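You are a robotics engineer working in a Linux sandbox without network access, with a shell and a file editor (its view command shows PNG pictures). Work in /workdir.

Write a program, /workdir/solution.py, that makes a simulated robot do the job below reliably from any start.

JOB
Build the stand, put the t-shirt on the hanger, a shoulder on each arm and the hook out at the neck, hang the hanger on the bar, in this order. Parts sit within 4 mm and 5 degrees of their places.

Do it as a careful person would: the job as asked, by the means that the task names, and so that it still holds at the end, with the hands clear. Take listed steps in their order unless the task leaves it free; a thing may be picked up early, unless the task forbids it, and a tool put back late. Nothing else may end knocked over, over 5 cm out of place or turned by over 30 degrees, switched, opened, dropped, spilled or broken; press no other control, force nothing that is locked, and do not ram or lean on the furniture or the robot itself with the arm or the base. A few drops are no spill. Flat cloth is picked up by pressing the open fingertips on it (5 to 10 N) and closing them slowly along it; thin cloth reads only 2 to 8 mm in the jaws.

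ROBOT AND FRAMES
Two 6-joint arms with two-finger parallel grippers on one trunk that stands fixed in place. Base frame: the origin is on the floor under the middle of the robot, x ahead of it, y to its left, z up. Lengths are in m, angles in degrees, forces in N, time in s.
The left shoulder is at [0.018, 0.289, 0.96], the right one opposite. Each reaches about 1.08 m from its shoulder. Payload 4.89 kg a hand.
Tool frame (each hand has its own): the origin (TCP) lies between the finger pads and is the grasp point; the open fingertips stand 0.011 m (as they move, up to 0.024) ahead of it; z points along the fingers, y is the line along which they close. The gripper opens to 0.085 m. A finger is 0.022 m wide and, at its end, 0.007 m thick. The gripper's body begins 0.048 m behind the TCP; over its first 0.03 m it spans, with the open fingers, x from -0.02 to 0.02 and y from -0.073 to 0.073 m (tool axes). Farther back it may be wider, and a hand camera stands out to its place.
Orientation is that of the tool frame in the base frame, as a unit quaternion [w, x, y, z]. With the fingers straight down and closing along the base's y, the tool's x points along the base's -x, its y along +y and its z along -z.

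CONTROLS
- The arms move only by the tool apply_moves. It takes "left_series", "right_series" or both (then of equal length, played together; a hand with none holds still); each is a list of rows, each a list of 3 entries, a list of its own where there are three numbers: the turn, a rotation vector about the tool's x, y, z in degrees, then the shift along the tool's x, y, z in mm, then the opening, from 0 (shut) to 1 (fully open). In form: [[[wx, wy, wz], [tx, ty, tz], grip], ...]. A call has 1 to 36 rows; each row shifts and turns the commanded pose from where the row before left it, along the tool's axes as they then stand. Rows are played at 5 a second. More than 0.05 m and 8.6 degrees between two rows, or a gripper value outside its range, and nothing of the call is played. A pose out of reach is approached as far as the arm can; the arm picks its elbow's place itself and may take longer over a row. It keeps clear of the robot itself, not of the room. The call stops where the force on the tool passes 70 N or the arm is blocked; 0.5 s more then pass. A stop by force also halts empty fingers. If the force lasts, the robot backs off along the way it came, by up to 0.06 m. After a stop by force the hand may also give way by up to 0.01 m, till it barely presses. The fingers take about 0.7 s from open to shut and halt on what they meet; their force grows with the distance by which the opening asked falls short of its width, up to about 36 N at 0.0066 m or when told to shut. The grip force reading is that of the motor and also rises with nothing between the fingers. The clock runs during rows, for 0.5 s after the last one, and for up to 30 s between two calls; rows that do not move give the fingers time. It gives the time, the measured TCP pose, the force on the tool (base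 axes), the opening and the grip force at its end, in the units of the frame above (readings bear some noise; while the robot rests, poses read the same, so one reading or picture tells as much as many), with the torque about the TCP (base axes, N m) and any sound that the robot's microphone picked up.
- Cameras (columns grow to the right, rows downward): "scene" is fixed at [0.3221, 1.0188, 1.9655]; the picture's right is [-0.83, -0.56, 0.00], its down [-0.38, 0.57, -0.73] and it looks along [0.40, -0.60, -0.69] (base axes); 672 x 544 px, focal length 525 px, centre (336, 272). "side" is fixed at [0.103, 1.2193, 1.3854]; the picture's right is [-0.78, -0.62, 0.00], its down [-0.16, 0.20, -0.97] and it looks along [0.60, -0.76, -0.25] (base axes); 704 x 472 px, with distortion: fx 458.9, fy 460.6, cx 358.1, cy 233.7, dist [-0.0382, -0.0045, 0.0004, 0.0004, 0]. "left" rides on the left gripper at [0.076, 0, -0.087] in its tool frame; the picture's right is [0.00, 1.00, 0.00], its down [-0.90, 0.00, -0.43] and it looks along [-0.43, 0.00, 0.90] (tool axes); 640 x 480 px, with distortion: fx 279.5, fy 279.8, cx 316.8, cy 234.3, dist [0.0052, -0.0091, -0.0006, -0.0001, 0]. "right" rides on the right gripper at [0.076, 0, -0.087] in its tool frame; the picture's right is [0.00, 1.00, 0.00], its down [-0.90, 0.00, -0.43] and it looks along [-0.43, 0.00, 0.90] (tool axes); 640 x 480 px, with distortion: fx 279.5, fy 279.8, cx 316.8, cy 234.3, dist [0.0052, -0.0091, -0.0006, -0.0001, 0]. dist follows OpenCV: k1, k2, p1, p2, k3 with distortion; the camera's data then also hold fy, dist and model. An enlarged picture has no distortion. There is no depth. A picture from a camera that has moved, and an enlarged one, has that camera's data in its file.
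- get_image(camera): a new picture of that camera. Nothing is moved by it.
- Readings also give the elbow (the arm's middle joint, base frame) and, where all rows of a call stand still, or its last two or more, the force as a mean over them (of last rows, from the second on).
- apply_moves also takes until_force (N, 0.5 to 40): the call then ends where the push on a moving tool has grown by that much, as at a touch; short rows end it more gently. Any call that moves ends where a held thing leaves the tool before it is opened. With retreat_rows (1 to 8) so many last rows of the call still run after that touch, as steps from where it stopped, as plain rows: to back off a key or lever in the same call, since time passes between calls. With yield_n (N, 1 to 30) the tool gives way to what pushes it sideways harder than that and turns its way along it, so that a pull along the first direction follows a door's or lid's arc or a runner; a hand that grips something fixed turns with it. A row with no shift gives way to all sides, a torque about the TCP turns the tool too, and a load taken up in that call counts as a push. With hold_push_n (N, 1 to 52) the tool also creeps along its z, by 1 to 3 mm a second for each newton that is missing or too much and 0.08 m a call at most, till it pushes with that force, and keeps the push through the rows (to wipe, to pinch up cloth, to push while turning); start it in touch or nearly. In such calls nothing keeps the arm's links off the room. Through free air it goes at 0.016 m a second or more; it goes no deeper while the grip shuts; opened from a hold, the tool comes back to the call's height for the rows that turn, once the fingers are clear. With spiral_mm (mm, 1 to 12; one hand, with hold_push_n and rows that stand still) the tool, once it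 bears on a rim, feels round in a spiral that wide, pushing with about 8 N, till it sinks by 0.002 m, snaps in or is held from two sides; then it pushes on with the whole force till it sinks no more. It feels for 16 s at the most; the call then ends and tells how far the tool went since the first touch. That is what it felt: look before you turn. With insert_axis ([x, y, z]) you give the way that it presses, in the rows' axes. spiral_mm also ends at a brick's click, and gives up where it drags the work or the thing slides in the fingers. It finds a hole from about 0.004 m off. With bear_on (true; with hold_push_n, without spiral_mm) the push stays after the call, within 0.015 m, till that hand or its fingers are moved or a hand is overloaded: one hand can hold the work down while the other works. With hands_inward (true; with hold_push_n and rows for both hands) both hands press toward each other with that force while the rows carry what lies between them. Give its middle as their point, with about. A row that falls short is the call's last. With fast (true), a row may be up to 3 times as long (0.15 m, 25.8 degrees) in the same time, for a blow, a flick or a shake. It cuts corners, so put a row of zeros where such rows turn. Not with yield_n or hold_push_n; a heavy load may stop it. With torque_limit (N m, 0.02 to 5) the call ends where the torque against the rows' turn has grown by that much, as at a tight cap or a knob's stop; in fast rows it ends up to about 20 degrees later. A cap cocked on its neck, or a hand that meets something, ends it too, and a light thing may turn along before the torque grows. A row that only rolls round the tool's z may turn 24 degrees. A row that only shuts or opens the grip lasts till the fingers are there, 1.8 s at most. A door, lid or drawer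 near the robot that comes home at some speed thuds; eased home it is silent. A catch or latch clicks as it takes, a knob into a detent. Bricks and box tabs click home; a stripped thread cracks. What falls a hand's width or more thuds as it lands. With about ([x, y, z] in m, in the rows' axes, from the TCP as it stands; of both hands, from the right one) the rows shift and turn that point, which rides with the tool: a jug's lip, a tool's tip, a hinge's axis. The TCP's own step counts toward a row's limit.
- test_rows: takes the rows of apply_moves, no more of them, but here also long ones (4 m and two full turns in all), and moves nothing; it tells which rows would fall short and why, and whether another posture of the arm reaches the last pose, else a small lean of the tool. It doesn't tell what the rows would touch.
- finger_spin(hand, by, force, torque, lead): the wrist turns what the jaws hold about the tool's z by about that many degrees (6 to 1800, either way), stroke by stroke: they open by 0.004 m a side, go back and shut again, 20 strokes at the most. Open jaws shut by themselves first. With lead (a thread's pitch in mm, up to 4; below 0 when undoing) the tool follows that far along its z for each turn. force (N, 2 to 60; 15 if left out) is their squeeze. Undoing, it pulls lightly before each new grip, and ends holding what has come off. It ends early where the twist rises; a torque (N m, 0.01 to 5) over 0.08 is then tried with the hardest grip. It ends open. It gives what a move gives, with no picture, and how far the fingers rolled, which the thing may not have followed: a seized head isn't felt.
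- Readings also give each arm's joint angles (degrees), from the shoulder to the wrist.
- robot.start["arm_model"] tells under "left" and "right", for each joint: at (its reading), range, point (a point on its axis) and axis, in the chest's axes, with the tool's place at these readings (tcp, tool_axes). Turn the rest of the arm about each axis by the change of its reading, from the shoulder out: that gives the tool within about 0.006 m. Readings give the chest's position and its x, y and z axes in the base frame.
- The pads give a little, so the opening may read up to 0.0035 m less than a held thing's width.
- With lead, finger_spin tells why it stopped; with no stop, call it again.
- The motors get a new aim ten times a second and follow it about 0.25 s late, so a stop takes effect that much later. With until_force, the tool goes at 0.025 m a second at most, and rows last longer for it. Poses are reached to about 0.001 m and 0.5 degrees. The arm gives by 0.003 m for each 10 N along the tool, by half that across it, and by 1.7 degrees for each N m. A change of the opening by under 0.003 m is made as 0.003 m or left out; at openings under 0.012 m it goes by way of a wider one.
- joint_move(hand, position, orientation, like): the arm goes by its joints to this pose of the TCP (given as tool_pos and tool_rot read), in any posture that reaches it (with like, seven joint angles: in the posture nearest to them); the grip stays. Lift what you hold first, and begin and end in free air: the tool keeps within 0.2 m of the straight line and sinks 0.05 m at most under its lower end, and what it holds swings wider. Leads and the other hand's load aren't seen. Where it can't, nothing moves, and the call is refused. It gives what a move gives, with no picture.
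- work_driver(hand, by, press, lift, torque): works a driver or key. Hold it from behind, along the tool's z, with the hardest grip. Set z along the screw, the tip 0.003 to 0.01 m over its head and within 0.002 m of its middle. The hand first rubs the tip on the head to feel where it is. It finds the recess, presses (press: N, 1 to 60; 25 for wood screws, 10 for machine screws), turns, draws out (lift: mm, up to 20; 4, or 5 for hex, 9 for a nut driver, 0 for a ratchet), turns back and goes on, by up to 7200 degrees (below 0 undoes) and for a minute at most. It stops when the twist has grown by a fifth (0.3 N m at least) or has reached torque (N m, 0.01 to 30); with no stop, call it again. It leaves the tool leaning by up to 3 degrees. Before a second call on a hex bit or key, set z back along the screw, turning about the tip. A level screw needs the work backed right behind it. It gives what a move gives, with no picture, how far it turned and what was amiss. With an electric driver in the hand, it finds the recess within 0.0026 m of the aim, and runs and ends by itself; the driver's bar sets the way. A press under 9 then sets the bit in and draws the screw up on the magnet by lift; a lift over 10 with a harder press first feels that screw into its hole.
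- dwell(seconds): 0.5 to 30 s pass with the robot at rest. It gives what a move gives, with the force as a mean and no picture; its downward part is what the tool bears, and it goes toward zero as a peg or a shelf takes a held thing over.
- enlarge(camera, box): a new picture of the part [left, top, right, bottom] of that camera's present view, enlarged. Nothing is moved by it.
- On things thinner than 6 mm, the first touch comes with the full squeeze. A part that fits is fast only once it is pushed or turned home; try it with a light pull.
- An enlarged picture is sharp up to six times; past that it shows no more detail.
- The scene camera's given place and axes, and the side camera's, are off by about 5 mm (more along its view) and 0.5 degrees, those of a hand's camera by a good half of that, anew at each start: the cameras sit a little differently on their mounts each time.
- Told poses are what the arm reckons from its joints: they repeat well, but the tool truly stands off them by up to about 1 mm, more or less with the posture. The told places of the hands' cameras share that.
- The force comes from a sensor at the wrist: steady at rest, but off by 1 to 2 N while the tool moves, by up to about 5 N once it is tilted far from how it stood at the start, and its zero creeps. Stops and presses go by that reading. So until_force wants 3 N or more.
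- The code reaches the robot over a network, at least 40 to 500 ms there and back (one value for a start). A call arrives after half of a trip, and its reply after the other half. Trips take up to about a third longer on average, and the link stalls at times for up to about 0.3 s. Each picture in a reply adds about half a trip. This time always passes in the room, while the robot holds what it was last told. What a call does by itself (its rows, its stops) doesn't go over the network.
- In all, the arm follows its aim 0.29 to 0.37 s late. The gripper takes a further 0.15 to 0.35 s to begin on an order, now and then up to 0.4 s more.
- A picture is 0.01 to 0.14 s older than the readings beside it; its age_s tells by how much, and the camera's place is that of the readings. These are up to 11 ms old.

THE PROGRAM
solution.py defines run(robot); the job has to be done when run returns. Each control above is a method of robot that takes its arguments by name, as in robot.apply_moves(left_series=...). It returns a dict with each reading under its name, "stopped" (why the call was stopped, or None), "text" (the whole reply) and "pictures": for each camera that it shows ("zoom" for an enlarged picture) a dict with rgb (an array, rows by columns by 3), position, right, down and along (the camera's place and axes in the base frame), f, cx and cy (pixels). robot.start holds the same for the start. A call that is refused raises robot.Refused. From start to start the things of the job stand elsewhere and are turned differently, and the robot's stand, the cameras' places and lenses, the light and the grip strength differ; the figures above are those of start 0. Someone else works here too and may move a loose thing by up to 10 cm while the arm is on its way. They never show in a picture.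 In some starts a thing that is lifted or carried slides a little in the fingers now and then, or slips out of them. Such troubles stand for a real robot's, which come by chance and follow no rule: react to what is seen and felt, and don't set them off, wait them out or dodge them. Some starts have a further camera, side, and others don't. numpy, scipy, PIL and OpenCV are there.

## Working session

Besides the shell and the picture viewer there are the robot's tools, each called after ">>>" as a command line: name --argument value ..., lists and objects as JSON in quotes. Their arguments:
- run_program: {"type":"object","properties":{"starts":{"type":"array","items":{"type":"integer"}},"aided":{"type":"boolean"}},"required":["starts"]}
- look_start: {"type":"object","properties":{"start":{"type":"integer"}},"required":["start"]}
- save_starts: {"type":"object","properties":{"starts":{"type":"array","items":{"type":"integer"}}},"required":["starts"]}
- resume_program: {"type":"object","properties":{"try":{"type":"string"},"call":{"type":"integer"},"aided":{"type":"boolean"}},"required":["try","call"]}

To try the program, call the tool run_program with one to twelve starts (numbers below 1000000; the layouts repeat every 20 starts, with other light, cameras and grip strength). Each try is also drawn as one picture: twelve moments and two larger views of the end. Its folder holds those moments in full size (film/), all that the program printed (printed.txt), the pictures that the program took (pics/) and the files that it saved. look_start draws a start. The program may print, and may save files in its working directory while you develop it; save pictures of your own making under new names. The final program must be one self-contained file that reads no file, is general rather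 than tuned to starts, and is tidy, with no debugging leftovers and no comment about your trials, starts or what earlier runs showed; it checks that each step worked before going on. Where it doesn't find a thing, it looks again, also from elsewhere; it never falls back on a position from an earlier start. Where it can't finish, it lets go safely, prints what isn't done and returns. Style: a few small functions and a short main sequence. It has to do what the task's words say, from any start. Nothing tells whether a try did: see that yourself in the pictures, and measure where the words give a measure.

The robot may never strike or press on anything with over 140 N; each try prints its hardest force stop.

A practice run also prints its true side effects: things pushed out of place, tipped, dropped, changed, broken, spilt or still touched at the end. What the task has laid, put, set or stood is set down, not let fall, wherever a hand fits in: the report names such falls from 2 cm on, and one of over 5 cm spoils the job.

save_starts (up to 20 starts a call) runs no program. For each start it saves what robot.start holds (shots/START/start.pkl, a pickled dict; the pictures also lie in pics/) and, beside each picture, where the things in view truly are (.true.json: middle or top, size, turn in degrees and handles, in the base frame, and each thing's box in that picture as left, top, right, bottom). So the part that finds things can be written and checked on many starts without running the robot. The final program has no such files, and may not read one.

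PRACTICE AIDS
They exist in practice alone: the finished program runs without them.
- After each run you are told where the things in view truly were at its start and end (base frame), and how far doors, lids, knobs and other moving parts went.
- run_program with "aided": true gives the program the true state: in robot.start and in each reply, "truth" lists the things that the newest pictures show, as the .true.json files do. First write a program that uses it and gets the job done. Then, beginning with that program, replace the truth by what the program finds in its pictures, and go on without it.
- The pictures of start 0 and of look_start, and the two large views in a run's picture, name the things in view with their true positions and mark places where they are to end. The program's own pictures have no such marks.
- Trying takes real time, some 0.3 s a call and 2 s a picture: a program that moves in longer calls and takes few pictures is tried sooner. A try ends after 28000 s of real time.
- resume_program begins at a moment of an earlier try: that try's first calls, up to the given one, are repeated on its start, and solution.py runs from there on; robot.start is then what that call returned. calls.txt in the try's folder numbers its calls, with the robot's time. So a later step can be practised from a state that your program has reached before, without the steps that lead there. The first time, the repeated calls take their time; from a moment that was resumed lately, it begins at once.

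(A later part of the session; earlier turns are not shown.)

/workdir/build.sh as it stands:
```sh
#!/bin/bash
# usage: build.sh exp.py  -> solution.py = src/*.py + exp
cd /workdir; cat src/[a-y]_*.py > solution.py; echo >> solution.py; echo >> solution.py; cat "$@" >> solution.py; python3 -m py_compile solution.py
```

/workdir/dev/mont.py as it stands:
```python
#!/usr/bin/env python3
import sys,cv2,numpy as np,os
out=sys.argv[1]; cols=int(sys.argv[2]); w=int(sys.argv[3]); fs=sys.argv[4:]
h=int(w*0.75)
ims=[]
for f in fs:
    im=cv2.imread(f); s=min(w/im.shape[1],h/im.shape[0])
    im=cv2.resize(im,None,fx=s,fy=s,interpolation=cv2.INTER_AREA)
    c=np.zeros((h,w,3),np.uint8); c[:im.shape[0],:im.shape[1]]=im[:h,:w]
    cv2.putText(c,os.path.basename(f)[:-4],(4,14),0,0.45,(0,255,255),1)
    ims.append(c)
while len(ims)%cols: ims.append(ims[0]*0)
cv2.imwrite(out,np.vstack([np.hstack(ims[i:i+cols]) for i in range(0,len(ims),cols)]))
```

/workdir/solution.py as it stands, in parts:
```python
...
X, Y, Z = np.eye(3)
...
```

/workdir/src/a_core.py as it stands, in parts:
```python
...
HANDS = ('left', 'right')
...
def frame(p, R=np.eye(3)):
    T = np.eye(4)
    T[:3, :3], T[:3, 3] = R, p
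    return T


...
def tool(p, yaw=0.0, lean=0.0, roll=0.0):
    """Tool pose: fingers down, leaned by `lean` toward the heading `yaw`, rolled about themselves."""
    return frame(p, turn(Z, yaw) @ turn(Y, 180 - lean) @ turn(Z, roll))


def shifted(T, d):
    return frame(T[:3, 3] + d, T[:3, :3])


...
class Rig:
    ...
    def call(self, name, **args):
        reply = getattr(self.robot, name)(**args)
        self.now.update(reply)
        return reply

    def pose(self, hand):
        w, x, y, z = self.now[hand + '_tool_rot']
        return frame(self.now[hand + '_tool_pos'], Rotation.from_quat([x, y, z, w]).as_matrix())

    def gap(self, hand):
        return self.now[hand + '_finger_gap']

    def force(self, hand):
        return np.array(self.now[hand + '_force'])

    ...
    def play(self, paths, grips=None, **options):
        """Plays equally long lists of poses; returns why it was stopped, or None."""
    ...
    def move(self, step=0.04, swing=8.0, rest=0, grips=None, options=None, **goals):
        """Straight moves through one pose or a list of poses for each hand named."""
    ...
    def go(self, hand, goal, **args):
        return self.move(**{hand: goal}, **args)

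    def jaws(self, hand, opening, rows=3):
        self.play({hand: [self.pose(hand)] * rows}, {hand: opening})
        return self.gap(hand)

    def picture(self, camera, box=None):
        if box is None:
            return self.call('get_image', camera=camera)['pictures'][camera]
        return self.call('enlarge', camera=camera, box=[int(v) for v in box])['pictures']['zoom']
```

View /workdir/dev/m.png

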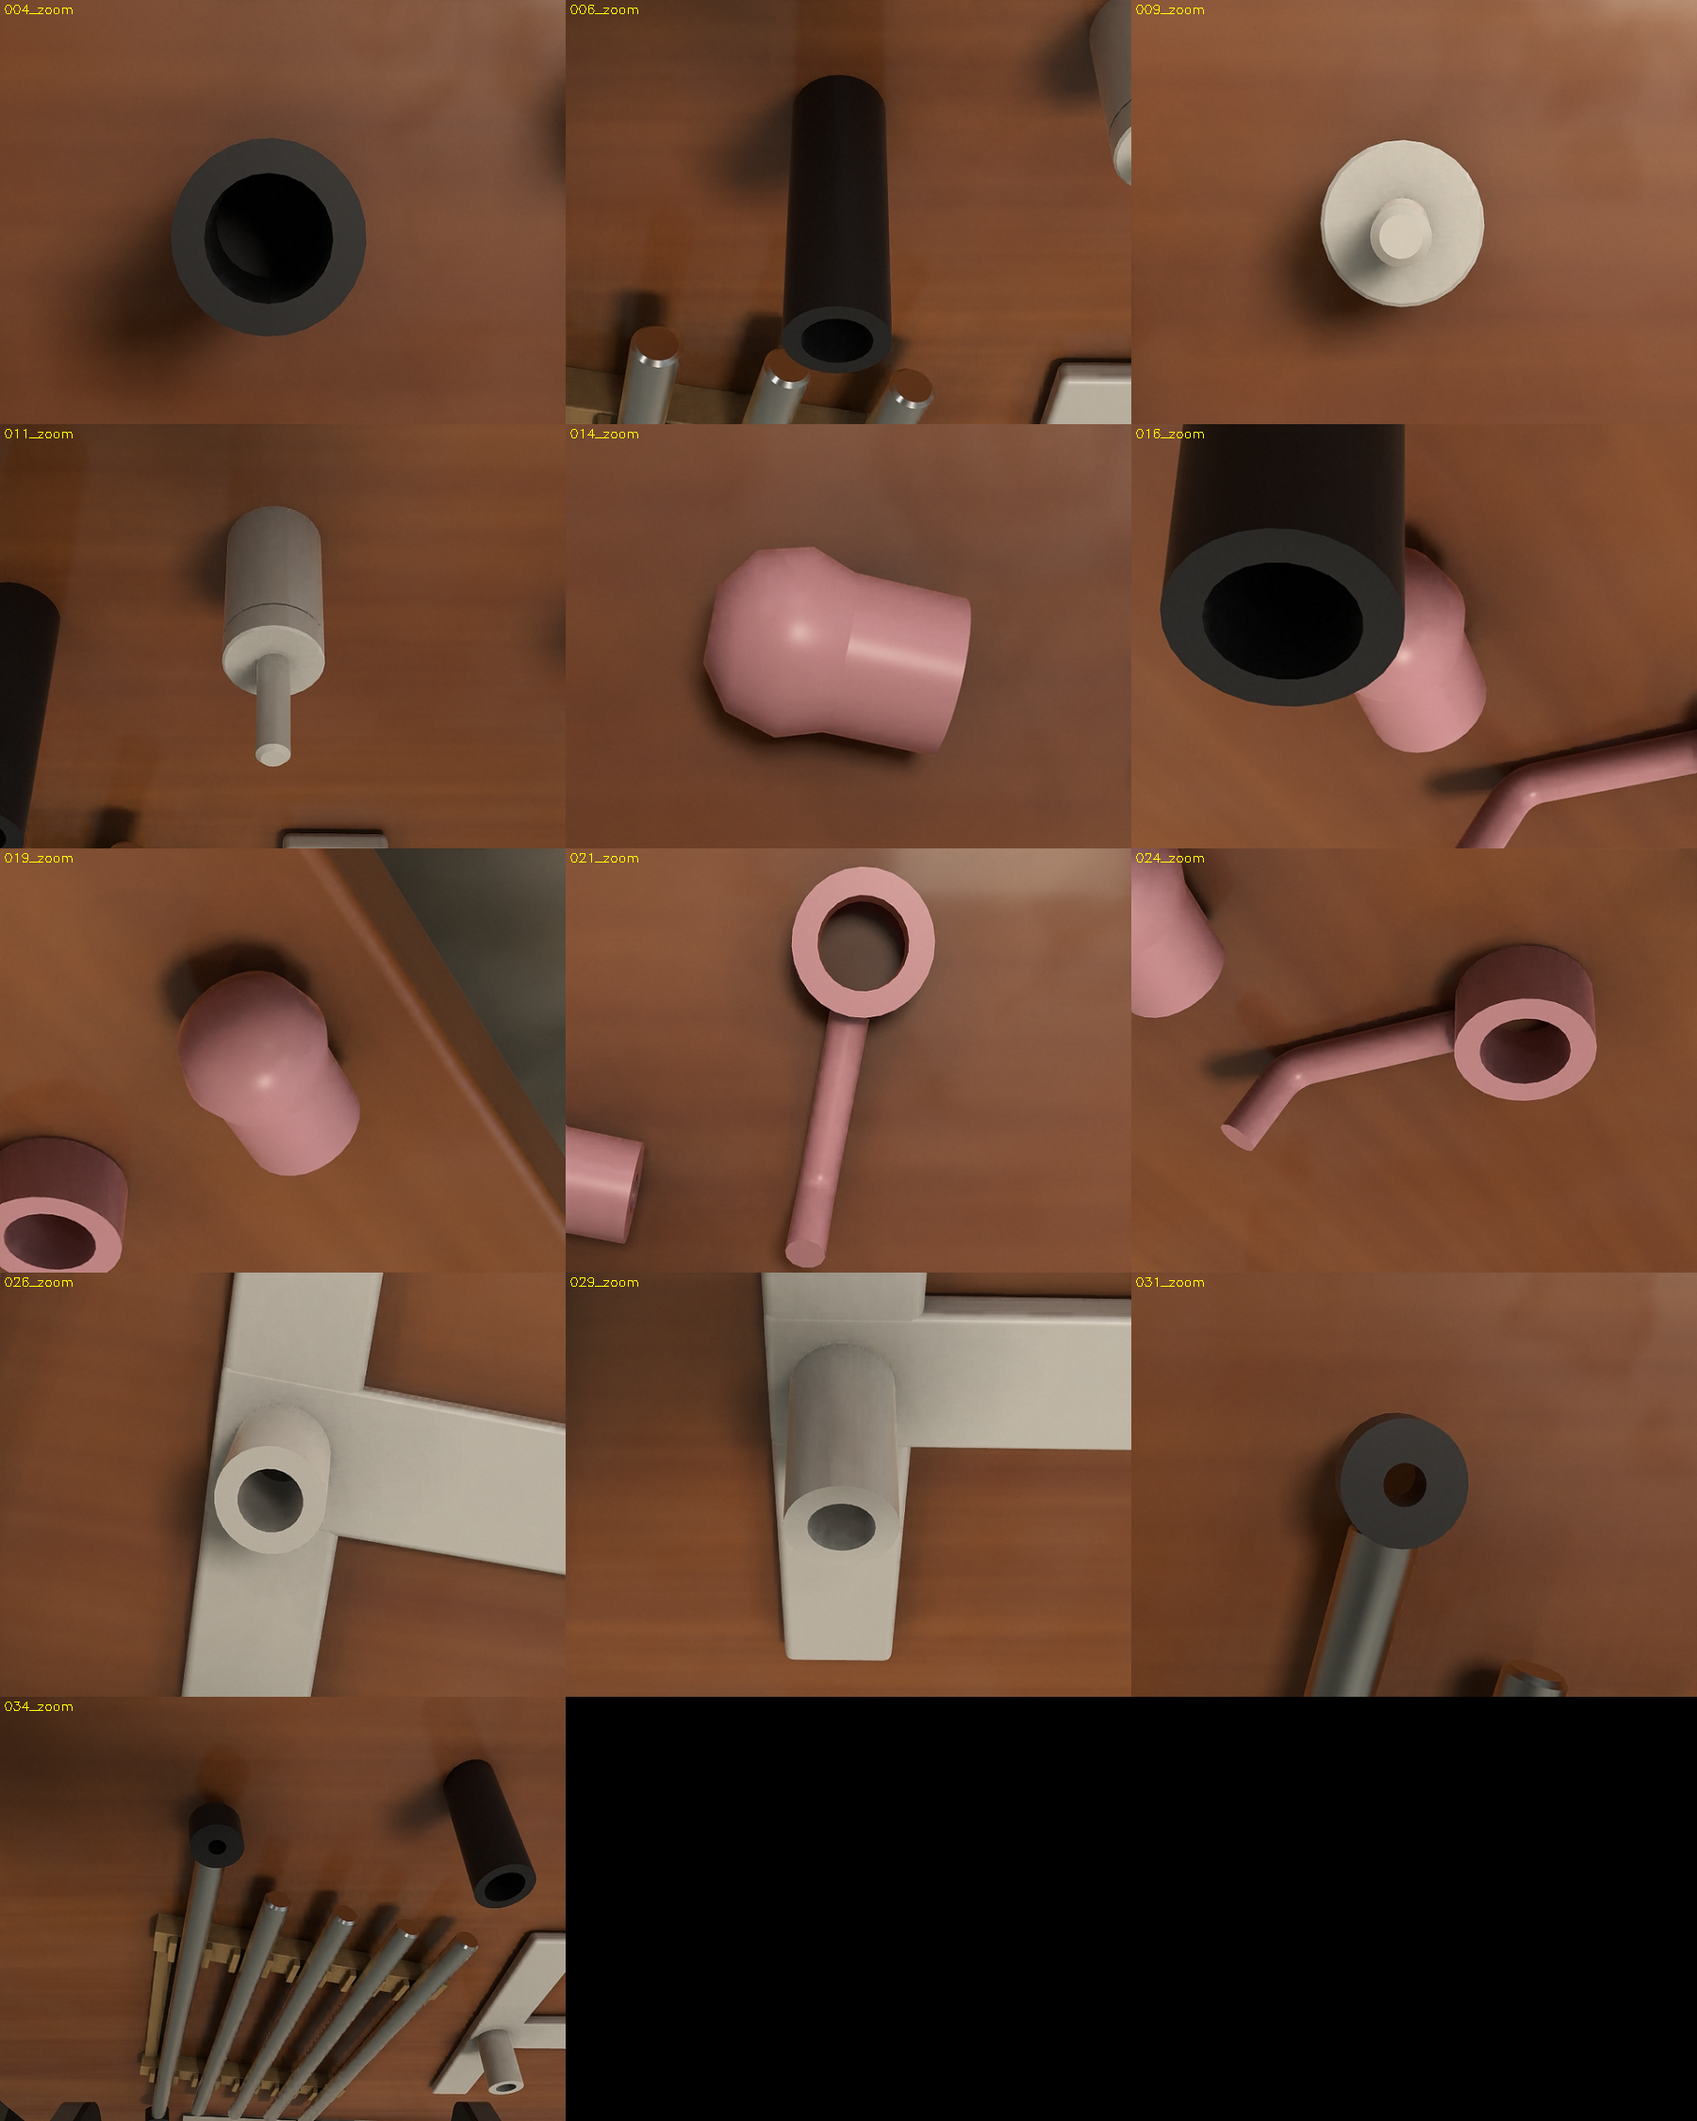

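```bash
cd /workdir; cat > src/c_cam.py <<'E'


# ---------------------------------------------------------------- cameras

LENS = np.array([0.076, 0.0, -0.087])


def axes_of(pic):
    return np.array([pic['right'], pic['down'], pic['along']], float)


def lens_of(pic):
    K = np.array([[pic['f'], 0, pic['cx']], [0, pic.get('fy', pic['f']), pic['cy']], [0, 0, 1.0]])
    return K, np.array(pic.get('dist', np.zeros(5)), float)


def project(pic, points):
    """Pixel coordinates (pixel centres at whole numbers) of points in the base frame."""
    c = (np.asarray(points, float) - pic['position']) @ axes_of(pic).T
    K, (k1, k2, p1, p2, k3) = lens_of(pic)
    depth = np.maximum(c[..., 2], 1e-4)
    x, y = c[..., 0] / depth, c[..., 1] / depth
    r2 = np.minimum(x * x + y * y, 3.0)
    gain = 1 + r2 * (k1 + r2 * (k2 + r2 * k3))
    u = x * gain + 2 * p1 * x * y + p2 * (r2 + 2 * x * x)
    v = y * gain + p1 * (r2 + 2 * y * y) + 2 * p2 * x * y
    return np.stack([K[0, 0] * u + K[0, 2], K[1, 1] * v + K[1, 2]], -1) - 0.5


def rays(pic, pixels):
    pixels = np.asarray(pixels, float)
    flat = cv2.undistortPoints(pixels.reshape(-1, 1, 2) + 0.5, *lens_of(pic)).reshape(-1, 2)
    d = np.column_stack([flat, np.ones(len(flat))]) @ axes_of(pic)
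    return (d / np.linalg.norm(d, axis=1, keepdims=True)).reshape(pixels.shape[:-1] + (3,))


def on_level(pic, pixels, z):
    d = rays(pic, pixels)
    return pic['position'] + d * ((z - pic['position'][2]) / d[..., 2:])


def zoom_on(rig, camera, point, size):
    """Enlarged picture of a field `size` metres wide round a point."""
    pic = dict(rig.robot.start['pictures'][camera])
    if camera in HANDS:
        T = rig.pose(camera)
        R = T[:3, :3]
        pic.update(position=T[:3, 3] + R @ LENS, right=R @ Y, down=R @ [-0.903, 0, -0.43], along=R @ [-0.43, 0, 0.903])
    full = np.array(pic['rgb'].shape[1::-1])
    half = full / 2 * np.clip(size * pic['f'] / np.linalg.norm(point - pic['position']) / full[0], 1 / 6, 1)
    middle = np.clip(project(pic, point), half, full - half)
    return rig.picture(camera, np.round(np.r_[middle - half, middle + half]))
E
cat > exp/sh1.py <<'E'
import time
def run(robot):
    rig=Rig(robot)
    th=robot.start['truth']
    sh=[t for t in th if t['name']=='t-shirt'][0]
    hg=[t for t in th if t['name']=='hanger'][0]
    c=np.array(sh['centre'])
    rig.go('left',tool([0.85,0.38,1.05],0,35))
    zoom_on(rig,'left',np.array(hg['centre']),0.45)
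    rig.go('left',tool(c+[0.07,0,0.25],0,10))
    zoom_on(rig,'left',c,0.35)
    t=time.time()
    rig.go('left',tool(c+[0.0,0,0.12]))
    print('t',time.time()-t); t=time.time()
    rig.go('left',tool(c+[0.0,0,0.03]),step=0.02)
    print(rig.force('left'))
    print('t',time.time()-t); t=time.time()
    print(rig.jaws('left',0,5))
    print('t',time.time()-t); t=time.time()
    rig.go('left',tool([0.55,0.3,1.35]),step=0.03)
    print('t',time.time()-t, rig.gap('left'),rig.force('left')); t=time.time()
    rig.move(left=tool([0.6,0.25,1.45],0,60),right=tool([0.45,-0.3,1.15],60,90,0))
    rig.call('dwell',seconds=1.0)
    print('t',time.time()-t, rig.gap('left'),rig.force('left')); t=time.time()
    for k in range(1):
        rig.picture('right'); 
        zoom_on(rig,'scene',np.array([0.6,0.25,1.2]),0.8)
        zoom_on(rig,'side',np.array([0.6,0.25,1.2]),0.8)
    print('t',time.time()-t)
    print([t for t in rig.now['truth'] if t['name']=='t-shirt'])
E
./build.sh exp/sh1.py
```

```text
(no output)
```

>>> run_program --starts '[13]' --aided true

```text
start 13: the program ran to its end; ended at 23 s after 13 calls; force stops 0; side effects: cr top is still touched; picture: runs/004_start13/film.png
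truly, at the start (base frame, m): rail base middle [0.927, -0.067, 0.751], turned -91.0 degrees; steel tube middle [0.936, -0.385, 0.746], turned -106.0 degrees; steel tube middle [0.913, -0.466, 0.746], turned -106.0 degrees; tube joiner middle [0.685, -0.362, 0.758], turned -106.0 degrees; side hook middle [0.693, 0.154, 0.731], turned 17.0 degrees; post head middle [0.763, 0.026, 0.756], turned 8.0 degrees; steel tube middle [0.925, -0.425, 0.746], turned -106.0 degrees; steel tube middle [0.902, -0.506, 0.746], turned -106.0 degrees; tube joiner middle [0.672, -0.178, 0.758], turned -143.0 degrees; side hook middle [0.675, -0.056, 0.731], turned -11.0 degrees; post head middle [0.659, -0.288, 0.756], turned 102.0 degrees; top bar middle [0.89, -0.546, 0.746], turned -16.0 degrees; end knob middle [0.594, -0.068, 0.732], turned 83.0 degrees; end knob middle [0.696, -0.113, 0.732], turned 77.0 degrees; t-shirt middle [0.729, 0.39, 0.755], its own corners (two of the hem, then the upper outer ends) [[0.696, 0.373, 0.734], [0.662, 0.402, 0.721], [0.707, 0.345, 0.721], [0.642, 0.457, 0.721]], the middle of its top edge [0.771, 0.405, 0.722], 15% lying open; hanger middle [0.999, 0.378, 0.742], turned -78.0 degrees
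truly, at the end (base frame, m): rail base middle [0.927, -0.067, 0.751], turned -91.0 degrees; steel tube middle [0.936, -0.385, 0.746], turned -106.0 degrees; steel tube middle [0.913, -0.466, 0.746], turned -106.0 degrees; tube joiner middle [0.685, -0.362, 0.758], turned -106.0 degrees; side hook middle [0.693, 0.154, 0.731], turned 17.0 degrees; post head middle [0.763, 0.026, 0.756], turned 8.0 degrees; steel tube middle [0.925, -0.425, 0.746], turned -106.0 degrees; steel tube middle [0.902, -0.506, 0.746], turned -106.0 degrees; tube joiner middle [0.672, -0.178, 0.758], turned -143.0 degrees; side hook middle [0.675, -0.056, 0.731], turned -11.0 degrees; post head middle [0.659, -0.288, 0.756], turned 102.0 degrees; top bar middle [0.89, -0.546, 0.746], turned -16.0 degrees; end knob middle [0.594, -0.068, 0.732], turned 83.0 degrees; end knob middle [0.696, -0.113, 0.732], turned 77.0 degrees; t-shirt middle [0.648, 0.25, 1.314], its own corners (two of the hem, then the upper outer ends) [[0.639, 0.238, 1.365], [0.616, 0.205, 1.266], [0.614, 0.243, 1.182], [0.619, 0.336, 1.121]], the middle of its top edge [0.697, 0.232, 1.188], 11% lying open; hanger middle [0.999, 0.378, 0.742], turned -78.0 degrees
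t 0.9826054573059082
[-0.5  0.4  1.4]
t 13.96615481376648
0.0076
t 81.90830898284912
t 68.32507300376892 0.0076 [-0.1  0.3 -1.1]
t 74.79121208190918 0.0072 [-0.5 -4.7 -0.5]
t 5.959121227264404
[{'name': 't-shirt', 'centre': [0.648, 0.25, 1.314], 'corners': [[0.598, 0.346, 1.162], [0.595, 0.182, 1.355], [0.738, 0.17, 1.181], [0.681, 0.316, 1.145]], 'top_z': 1.476, 'own_corners': [[0.639, 0.238, 1.365], [0.616, 0.205, 1.266], [0.614, 0.243, 1.182], [0.619, 0.337, 1.121]], 'lies_open': 0.11, 'neck': [0.697, 0.232, 1.188]}]
```

```bash
cd /workdir; d=$(ls -d runs/* | tail -1); cat $d/calls.txt; dev/mont.py dev/m.png 3 600 $(ls $d/pics/*.png | grep -v 000_)
```

```text
1 4.1 s apply_moves
2 4.1 s enlarge
3 5.6 s apply_moves
4 5.6 s enlarge
5 7.3 s apply_moves
6 8.9 s apply_moves
7 12.5 s apply_moves
8 17.2 s apply_moves
9 20.8 s apply_moves
10 22.3 s dwell
11 22.4 s get_image
12 22.5 s enlarge
13 22.6 s enlarge
```

View /workdir/dev/m.png

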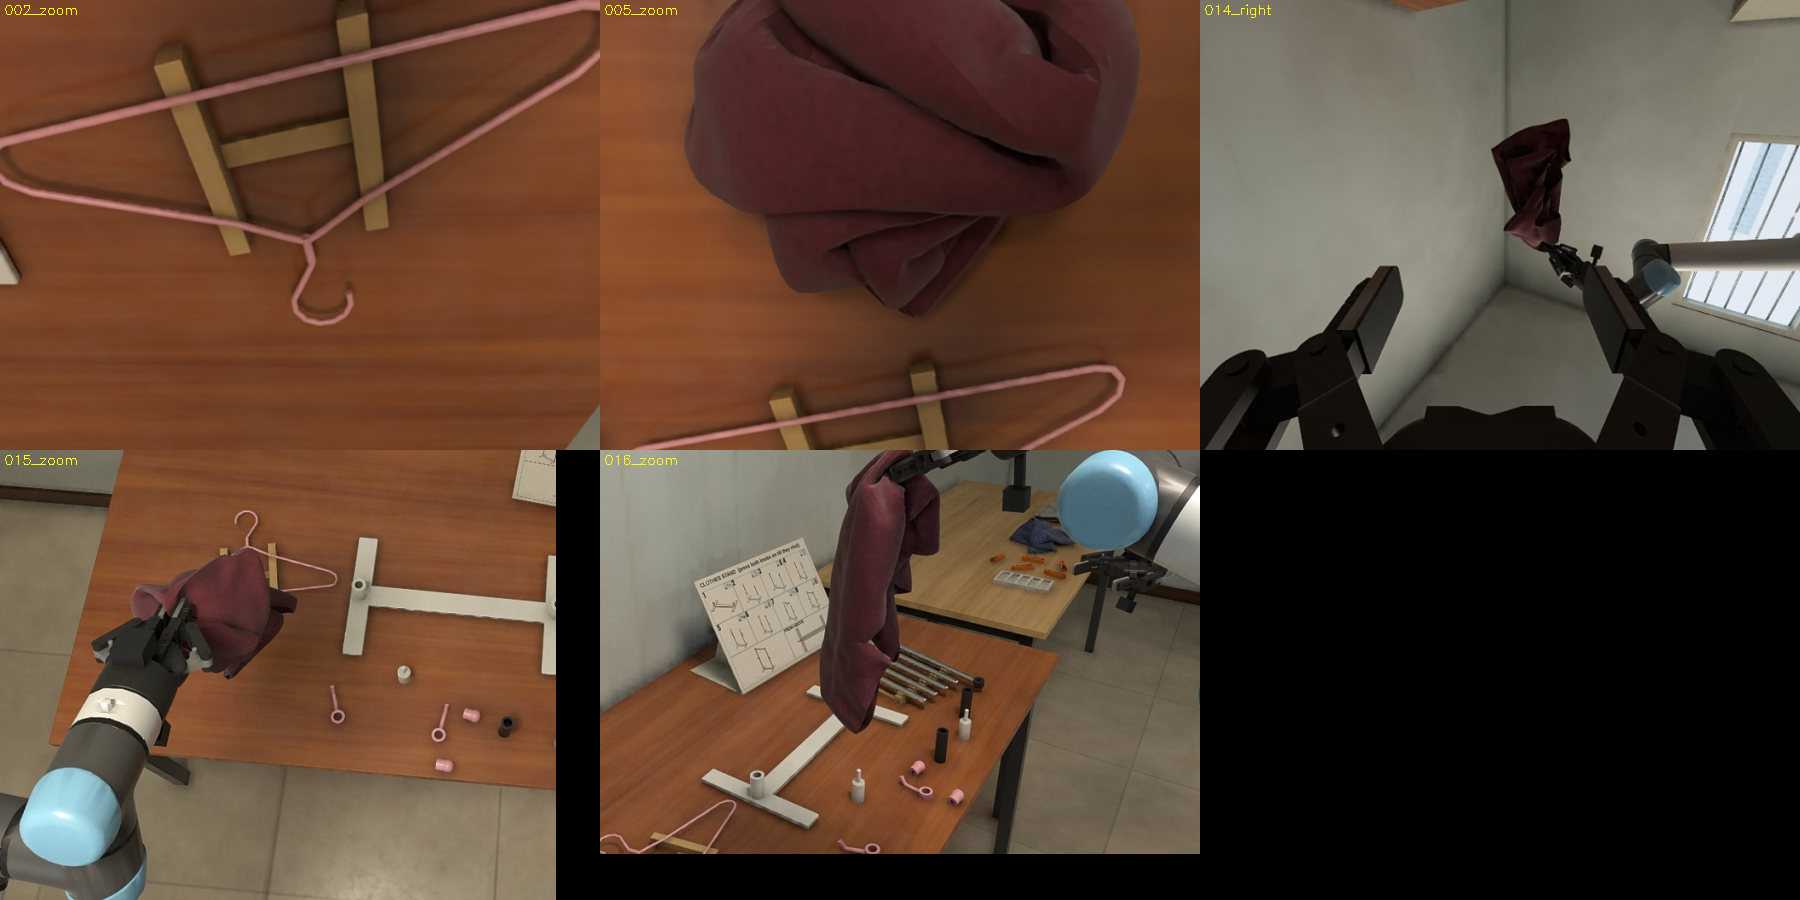

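```bash
cd /workdir; cat > exp/common.py <<'E'
import time
def shirt(rig):
    return [t for t in rig.now['truth'] if t['name']=='t-shirt'][0]
def stamp(rig,msg=''):
    print(f"[{time.strftime('%H:%M:%S')} t={rig.now['clock']}] {msg} gaps {rig.gap('left')} {rig.gap('right')} F {rig.force('left')} {rig.force('right')}", flush=True)
def tell(rig):
    s=shirt(rig); print('   own',s['own_corners'],'neck',s['neck'],'open',s['lies_open'],'c',s['centre'], flush=True)
def save(name,pic):
    im=pic['rgb']
    if pic['down'][2]>0.2: im=im[::-1,::-1]
    cv2.imwrite(name+'.png',np.ascontiguousarray(im[...,::-1]))
def pinch(rig,hand,p,yaw,lean=0,opening=0.5):
    T=tool([p[0],p[1],0.85],yaw,lean)
    rig.go(hand,[T,shifted(T,-0.095*Z)],grips={hand:opening})
    s=rig.go(hand,shifted(T,-0.125*Z),step=0.005,options=dict(until_force=4))
    stamp(rig,f'touch {s} {rig.pose(hand)[:3,3]}')
    s=rig.play({hand:[rig.pose(hand)]*4},{hand:[opening*.6,opening*.3,0,0]},hold_push_n=6)
    stamp(rig,f'pinch {s} {rig.pose(hand)[:3,3]}')
E
cat > exp/sh2.py <<'E'
def run(robot):
    rig=Rig(robot)
    sh=shirt(rig); c=np.array(sh['centre'])
    by=[t for t in rig.now['truth'] if t['name']=='rail base'][0]['centre'][1]
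    v={-0.067:0,-0.068:1,-0.061:2,-0.087:3}[by]
    stamp(rig,f'variant {v}')
    p,yaw=[(sh['own_corners'][3],45),(np.array(sh['corners'][3])-[0.015,0,0],0),(np.array(sh['corners'][2])+[0,0.02,0],90),(np.array(sh['corners'][0]),-45)][v]
    rig.go('left',tool([p[0],p[1],0.9],yaw))
    if v==0:
        zoom_on(rig,'scene',c,0.3)
    rig.picture('left')
    pinch(rig,'left',p,yaw)
    rig.move(left=[tool([p[0],p[1],1.0],yaw),tool([0.68,0.3,1.5],-20,85)],right=[tool([0.4,-0.25,1.3],20,30),tool([0.45,-0.25,1.25],65,100)],step=0.048,swing=8.5,rest=3)
    stamp(rig,'lifted')
    save('r',zoom_on(rig,'right',np.array([0.68,0.3,1.2]),1.0))
    zoom_on(rig,'scene',np.array([0.68,0.3,1.2]),0.9)
    tell(rig); stamp(rig)
E
./build.sh exp/common.py exp/sh2.py
```

```text
(no output)
```

>>> run_program --starts '[13,6,19,7]' --aided true

```text
start 13: the program ran to its end; ended at 16 s after 9 calls; force stops 0; side effects: cr top is still touched; picture: runs/005_start13/film.png
truly, at the start (base frame, m): rail base middle [0.927, -0.067, 0.751], turned -91.0 degrees; steel tube middle [0.936, -0.385, 0.746], turned -106.0 degrees; steel tube middle [0.913, -0.466, 0.746], turned -106.0 degrees; tube joiner middle [0.685, -0.362, 0.758], turned -106.0 degrees; side hook middle [0.693, 0.154, 0.731], turned 17.0 degrees; post head middle [0.763, 0.026, 0.756], turned 8.0 degrees; steel tube middle [0.925, -0.425, 0.746], turned -106.0 degrees; steel tube middle [0.902, -0.506, 0.746], turned -106.0 degrees; tube joiner middle [0.672, -0.178, 0.758], turned -143.0 degrees; side hook middle [0.675, -0.056, 0.731], turned -11.0 degrees; post head middle [0.659, -0.288, 0.756], turned 102.0 degrees; top bar middle [0.89, -0.546, 0.746], turned -16.0 degrees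; end knob middle [0.594, -0.068, 0.732], turned 83.0 degrees; end knob middle [0.696, -0.113, 0.732], turned 77.0 degrees; t-shirt middle [0.729, 0.39, 0.755], its own corners (two of the hem, then the upper outer ends) [[0.696, 0.373, 0.734], [0.662, 0.402, 0.721], [0.707, 0.345, 0.721], [0.642, 0.457, 0.721]], the middle of its top edge [0.771, 0.405, 0.722], 15% lying open; hanger middle [0.999, 0.378, 0.742], turned -78.0 degrees
truly, at the end (base frame, m): rail base middle [0.927, -0.067, 0.751], turned -91.0 degrees; steel tube middle [0.936, -0.385, 0.746], turned -106.0 degrees; steel tube middle [0.913, -0.466, 0.746], turned -106.0 degrees; tube joiner middle [0.685, -0.362, 0.758], turned -106.0 degrees; side hook middle [0.693, 0.154, 0.731], turned 17.0 degrees; post head middle [0.763, 0.026, 0.756], turned 8.0 degrees; steel tube middle [0.925, -0.425, 0.746], turned -106.0 degrees; steel tube middle [0.902, -0.506, 0.746], turned -106.0 degrees; tube joiner middle [0.672, -0.178, 0.758], turned -143.0 degrees; side hook middle [0.675, -0.056, 0.731], turned -11.0 degrees; post head middle [0.659, -0.288, 0.756], turned 102.0 degrees; top bar middle [0.89, -0.546, 0.746], turned -16.0 degrees; end knob middle [0.594, -0.068, 0.732], turned 83.0 degrees; end knob middle [0.696, -0.113, 0.732], turned 77.0 degrees; t-shirt middle [0.722, 0.295, 1.188], its own corners (two of the hem, then the upper outer ends) [[0.749, 0.316, 1.101], [0.665, 0.278, 0.925], [0.768, 0.259, 0.958], [0.711, 0.303, 1.441]], the middle of its top edge [0.726, 0.356, 1.2], 11% lying open; hanger middle [0.999, 0.378, 0.742], turned -78.0 degrees
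[08:54:24 t=0.0] variant 0 gaps 0.0853 0.0853 F [0. 0. 0.] [0. 0. 0.]
[08:55:04 t=7.4] touch stopped in row 4 (left hand): the force on the tool changed by as much as was asked; the commanded pose now lies on the row's line, as far along as the tool got [0.6432 0.4564 0.7503] gaps 0.0432 0.0853 F [-0.6 -0.6  3.4] [ 0.  -0.3 -0.2]
[08:56:22 t=11.0] pinch None [0.6423 0.4562 0.7516] gaps 0.0044 0.0853 F [-0.6 -1.5  5.7] [-0.3 -0.4 -0.5]
[08:57:33 t=15.4] lifted gaps 0.0036 0.0853 F [-2.  -5.4 -0.8] [-2.2  0.2 -0.2]
   own [[0.749, 0.316, 1.101], [0.665, 0.28, 0.925], [0.769, 0.261, 0.957], [0.711, 0.304, 1.441]] neck [0.726, 0.356, 1.2] open 0.11 c [0.722, 0.296, 1.188]
[08:57:36 t=15.4]  gaps 0.0036 0.0853 F [-2.  -5.4 -0.8] [-2.2  0.2 -0.2]

start 6: the program ran to its end; ended at 22 s after 8 calls; force stops 0; side effects: cr top is still touched; picture: runs/005_start6/film.png
truly, at the start (base frame, m): rail base middle [0.947, -0.068, 0.751], turned -85.0 degrees; steel tube middle [0.824, -0.35, 0.746], turned -92.0 degrees; steel tube middle [0.82, -0.433, 0.746], turned -92.0 degrees; tube joiner middle [0.763, -0.196, 0.758], turned 134.0 degrees; side hook middle [0.676, 0.257, 0.731], turned -161.0 degrees; post head middle [0.666, -0.204, 0.756], turned 33.0 degrees; steel tube middle [0.822, -0.391, 0.746], turned -92.0 degrees; steel tube middle [0.819, -0.475, 0.746], turned -92.0 degrees; tube joiner middle [0.695, -0.109, 0.758], turned 95.0 degrees; side hook middle [0.73, 0.014, 0.731], turned -164.0 degrees; post head middle [0.61, 0.024, 0.756], turned 55.0 degrees; top bar middle [0.817, -0.517, 0.746], turned -2.0 degrees; end knob middle [0.83, 0.294, 0.732], turned 112.0 degrees; end knob middle [0.679, 0.164, 0.732], turned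 -95.0 degrees; t-shirt middle [0.729, 0.39, 0.755], its own corners (two of the hem, then the upper outer ends) [[0.696, 0.373, 0.734], [0.662, 0.402, 0.721], [0.707, 0.345, 0.721], [0.642, 0.457, 0.721]], the middle of its top edge [0.771, 0.405, 0.722], 15% lying open; hanger middle [1.007, 0.406, 0.742], turned -90.0 degrees
truly, at the end (base frame, m): rail base middle [0.947, -0.068, 0.751], turned -85.0 degrees; steel tube middle [0.824, -0.35, 0.746], turned -92.0 degrees; steel tube middle [0.82, -0.433, 0.746], turned -92.0 degrees; tube joiner middle [0.763, -0.196, 0.758], turned 134.0 degrees; side hook middle [0.676, 0.257, 0.731], turned -161.0 degrees; post head middle [0.666, -0.204, 0.756], turned 33.0 degrees; steel tube middle [0.822, -0.391, 0.746], turned -92.0 degrees; steel tube middle [0.819, -0.475, 0.746], turned -92.0 degrees; tube joiner middle [0.695, -0.109, 0.758], turned 95.0 degrees; side hook middle [0.73, 0.014, 0.731], turned -164.0 degrees; post head middle [0.61, 0.024, 0.756], turned 55.0 degrees; top bar middle [0.817, -0.517, 0.746], turned -2.0 degrees; end knob middle [0.83, 0.294, 0.732], turned 112.0 degrees; end knob middle [0.679, 0.164, 0.732], turned -95.0 degrees; t-shirt middle [0.712, 0.297, 1.237], its own corners (two of the hem, then the upper outer ends) [[0.717, 0.365, 1.027], [0.635, 0.296, 0.996], [0.769, 0.281, 1.126], [0.727, 0.356, 1.23]], the middle of its top edge [0.763, 0.312, 1.38], 11% lying open; hanger middle [1.007, 0.406, 0.742], turned -90.0 degrees
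[08:54:23 t=0.0] variant 1 gaps 0.0852 0.0852 F [0. 0. 0.] [0. 0. 0.]
[08:55:10 t=8.8] touch stopped in row 4 (left hand): the force on the tool changed by as much as was asked; the commanded pose now lies on the row's line, as far along as the tool got [0.8233 0.407  0.7496] gaps 0.0432 0.0852 F [ 0.1 -0.1  2.8] [ 0.1  0.1 -0.2]
[08:57:29 t=16.2] pinch None [0.8232 0.407  0.7501] gaps 0.0045 0.0852 F [1.4 0.2 5.9] [ 0.4  0.2 -0.1]
[08:58:38 t=20.9] lifted gaps 0.0021 0.0852 F [-0.5 -1.4 -0.2] [-3.2 -2.7 -0.3]
   own [[0.729, 0.37, 1.028], [0.648, 0.3, 0.993], [0.774, 0.279, 1.127], [0.732, 0.357, 1.231]] neck [0.764, 0.312, 1.38] open 0.1 c [0.717, 0.298, 1.237]
[08:58:47 t=20.9]  gaps 0.0021 0.0852 F [-0.5 -1.4 -0.2] [-3.2 -2.7 -0.3]

start 19: the program ran to its end; ended at 20 s after 8 calls; force stops 0; side effects: cr top is still touched; picture: runs/005_start19/film.png
truly, at the start (base frame, m): rail base middle [0.939, -0.061, 0.751], turned -91.0 degrees; steel tube middle [0.951, -0.386, 0.746], turned -107.0 degrees; steel tube middle [0.926, -0.466, 0.746], turned -107.0 degrees; tube joiner middle [0.661, -0.293, 0.758], turned -12.0 degrees; side hook middle [0.733, 0.158, 0.731], turned -161.0 degrees; post head middle [0.722, -0.18, 0.756], turned -165.0 degrees; steel tube middle [0.939, -0.426, 0.746], turned -107.0 degrees; steel tube middle [0.914, -0.506, 0.746], turned -107.0 degrees; tube joiner middle [0.736, -0.322, 0.758], turned -112.0 degrees; side hook middle [0.725, 0.093, 0.731], turned -163.0 degrees; post head middle [0.744, -0.087, 0.756], turned -109.0 degrees; top bar middle [0.901, -0.546, 0.746], turned -17.0 degrees; end knob middle [0.614, 0.078, 0.732], turned 86.0 degrees; end knob middle [0.741, -0.034, 0.732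], turned 30.0 degrees; t-shirt middle [0.729, 0.39, 0.755], its own corners (two of the hem, then the upper outer ends) [[0.696, 0.373, 0.734], [0.662, 0.402, 0.721], [0.707, 0.345, 0.721], [0.642, 0.457, 0.721]], the middle of its top edge [0.771, 0.405, 0.722], 15% lying open; hanger middle [0.985, 0.389, 0.742], turned -86.0 degrees
truly, at the end (base frame, m): rail base middle [0.939, -0.061, 0.751], turned -91.0 degrees; steel tube middle [0.951, -0.386, 0.746], turned -107.0 degrees; steel tube middle [0.926, -0.466, 0.746], turned -107.0 degrees; tube joiner middle [0.661, -0.293, 0.758], turned -12.0 degrees; side hook middle [0.733, 0.158, 0.731], turned -161.0 degrees; post head middle [0.722, -0.18, 0.756], turned -165.0 degrees; steel tube middle [0.939, -0.426, 0.746], turned -107.0 degrees; steel tube middle [0.914, -0.506, 0.746], turned -107.0 degrees; tube joiner middle [0.736, -0.322, 0.758], turned -112.0 degrees; side hook middle [0.725, 0.093, 0.731], turned -163.0 degrees; post head middle [0.744, -0.087, 0.756], turned -109.0 degrees; top bar middle [0.901, -0.546, 0.746], turned -17.0 degrees; end knob middle [0.614, 0.078, 0.732], turned 86.0 degrees; end knob middle [0.741, -0.034, 0.732], turned 30.0 degrees; t-shirt middle [0.73, 0.301, 1.302], its own corners (two of the hem, then the upper outer ends) [[0.721, 0.267, 1.155], [0.703, 0.26, 1.333], [0.716, 0.291, 1.302], [0.744, 0.355, 1.049]], the middle of its top edge [0.76, 0.259, 1.209], 10% lying open; hanger middle [0.985, 0.389, 0.742], turned -86.0 degrees
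[08:54:25 t=0.0] variant 2 gaps 0.0852 0.0852 F [0. 0. 0.] [0. 0. 0.]
[08:55:05 t=7.3] touch stopped in row 4 (left hand): the force on the tool changed by as much as was asked; the commanded pose now lies on the row's line, as far along as the tool got [0.7475 0.2897 0.7472] gaps 0.0424 0.0852 F [0.2 0.8 3.3] [ 0.   0.4 -0.3]
[08:57:43 t=15.0] pinch None [0.7484 0.2896 0.7487] gaps 0.0064 0.0852 F [-0.9  0.1  5.8] [ 0.   0.6 -0.2]
[08:59:11 t=19.9] lifted gaps 0.0052 0.0852 F [-3.2  9.8  2.2] [ 3.2 -4.2 -2.5]
   own [[0.72, 0.267, 1.156], [0.703, 0.26, 1.333], [0.716, 0.291, 1.302], [0.746, 0.354, 1.05]] neck [0.758, 0.257, 1.21] open 0.1 c [0.73, 0.301, 1.302]
[08:59:15 t=19.9]  gaps 0.0052 0.0852 F [-3.2  9.8  2.2] [ 3.2 -4.2 -2.5]

start 7: the program ran to its end; ended at 22 s after 8 calls; force stops 0; side effects: cr top is still touched; picture: runs/005_start7/film.png
truly, at the start (base frame, m): rail base middle [0.906, -0.087, 0.751], turned -91.0 degrees; steel tube middle [0.848, -0.406, 0.746], turned -72.0 degrees; steel tube middle [0.875, -0.486, 0.746], turned -72.0 degrees; tube joiner middle [0.691, -0.111, 0.758], turned 82.0 degrees; side hook middle [0.691, 0.234, 0.731], turned 100.0 degrees; post head middle [0.629, 0.164, 0.756], turned 148.0 degrees; steel tube middle [0.861, -0.446, 0.746], turned -72.0 degrees; steel tube middle [0.888, -0.525, 0.746], turned -72.0 degrees; tube joiner middle [0.634, -0.219, 0.758], turned 113.0 degrees; side hook middle [0.686, 0.077, 0.731], turned -143.0 degrees; post head middle [0.677, 0.006, 0.756], turned 97.0 degrees; top bar middle [0.901, -0.565, 0.746], turned 18.0 degrees; end knob middle [0.826, 0.212, 0.732], turned 62.0 degrees; end knob middle [0.635, -0.288, 0.732], turned -77.0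 degrees; t-shirt middle [0.729, 0.39, 0.755], its own corners (two of the hem, then the upper outer ends) [[0.696, 0.373, 0.734], [0.662, 0.402, 0.721], [0.707, 0.345, 0.721], [0.642, 0.457, 0.721]], the middle of its top edge [0.771, 0.405, 0.722], 15% lying open; hanger middle [0.991, 0.378, 0.742], turned -88.0 degrees
truly, at the end (base frame, m): rail base middle [0.906, -0.087, 0.751], turned -91.0 degrees; steel tube middle [0.848, -0.406, 0.746], turned -72.0 degrees; steel tube middle [0.875, -0.486, 0.746], turned -72.0 degrees; tube joiner middle [0.691, -0.111, 0.758], turned 82.0 degrees; side hook middle [0.691, 0.234, 0.731], turned 100.0 degrees; post head middle [0.629, 0.164, 0.756], turned 148.0 degrees; steel tube middle [0.861, -0.446, 0.746], turned -72.0 degrees; steel tube middle [0.888, -0.525, 0.746], turned -72.0 degrees; tube joiner middle [0.634, -0.219, 0.758], turned 113.0 degrees; side hook middle [0.686, 0.077, 0.731], turned -143.0 degrees; post head middle [0.677, 0.006, 0.756], turned 97.0 degrees; top bar middle [0.901, -0.565, 0.746], turned 18.0 degrees; end knob middle [0.826, 0.212, 0.732], turned 62.0 degrees; end knob middle [0.635, -0.288, 0.732], turned -77.0 degrees; t-shirt middle [0.709, 0.307, 1.168], its own corners (two of the hem, then the upper outer ends) [[0.699, 0.309, 1.086], [0.686, 0.27, 0.905], [0.759, 0.344, 0.935], [0.703, 0.307, 1.449]], the middle of its top edge [0.678, 0.365, 1.177], 11% lying open; hanger middle [0.991, 0.378, 0.742], turned -88.0 degrees
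[08:54:24 t=0.0] variant 3 gaps 0.0851 0.0851 F [0. 0. 0.] [0. 0. 0.]
[08:54:50 t=8.6] touch stopped in row 5 (left hand): the force on the tool changed by as much as was asked; the commanded pose now lies on the row's line, as far along as the tool got [0.6326 0.4832 0.7428] gaps 0.0424 0.0851 F [-0.3  0.1  1.3] [-0.2  0.2 -0.1]
[08:56:35 t=16.4] pinch None [0.6318 0.4826 0.7448] gaps 0.0029 0.0851 F [-1.8 -0.4  6.2] [-0.2  0.1 -0.1]
[08:57:37 t=20.9] lifted gaps 0.0029 0.0851 F [-0.4 -1.7 -1. ] [ 0.9 -0.6  2.3]
   own [[0.7, 0.308, 1.086], [0.684, 0.268, 0.904], [0.761, 0.341, 0.935], [0.703, 0.307, 1.449]] neck [0.681, 0.365, 1.177] open 0.11 c [0.709, 0.306, 1.168]
[08:57:50 t=20.9]  gaps 0.0029 0.0851 F [-0.4 -1.7 -1. ] [ 0.9 -0.6  2.3]
```

```bash
cd /workdir; ls -d runs/*; for d in $(ls -d runs/* | tail -4); do ls $d $d/pics | tr '\n' ' '; done
```

```text
runs/002_start13
runs/003_start13
runs/004_start13
runs/005_start13
runs/005_start19
runs/005_start6
runs/005_start7
runs/005_start13: calls.txt film film.png pics printed.txt r.png solution.py  runs/005_start13/pics: 000_left.json 000_left.png 000_right.json 000_right.png 000_scene.json 000_scene.png 000_side.json 000_side.png 002_zoom.json 002_zoom.png 003_left.json 003_left.png 010_zoom.json 010_zoom.png 011_zoom.json 011_zoom.png runs/005_start19: calls.txt film film.png pics printed.txt r.png solution.py  runs/005_start19/pics: 000_left.json 000_left.png 000_right.json 000_right.png 000_scene.json 000_scene.png 000_side.json 000_side.png 002_left.json 002_left.png 009_zoom.json 009_zoom.png 011_zoom.json 011_zoom.png runs/005_start6: calls.txt film film.png pics printed.txt r.png solution.py  runs/005_start6/pics: 000_left.json 000_left.png 000_right.json 000_right.png 000_scene.json 000_scene.png 000_side.json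 000_side.png 002_left.json 002_left.png 009_zoom.json 009_zoom.png 010_zoom.json 010_zoom.png runs/005_start7: calls.txt film film.png pics printed.txt r.png solution.py  runs/005_start7/pics: 000_left.json 000_left.png 000_right.json 000_right.png 000_scene.json 000_scene.png 000_side.json 000_side.png 002_left.json 002_left.png 009_zoom.json 009_zoom.png 010_zoom.json 010_zoom.png 
```

```bash
cd /workdir; python3 - <<'E'
import cv2,numpy as np
ims=[cv2.imread(f'runs/005_start{s}/r.png')[:,180:460] for s in (13,6,19,7)]
m=np.hstack(ims); m=(255*(m/255.)**0.55).astype(np.uint8)
cv2.imwrite('dev/m.png',cv2.resize(m,None,fx=1.4,fy=1.4,interpolation=cv2.INTER_CUBIC))
im=cv2.imread('runs/005_start13/pics/002_zoom.png'); cv2.imwrite('dev/m2.png',(255*(im/255.)**0.55).astype(np.uint8))
E
```

```text
(no output)
```

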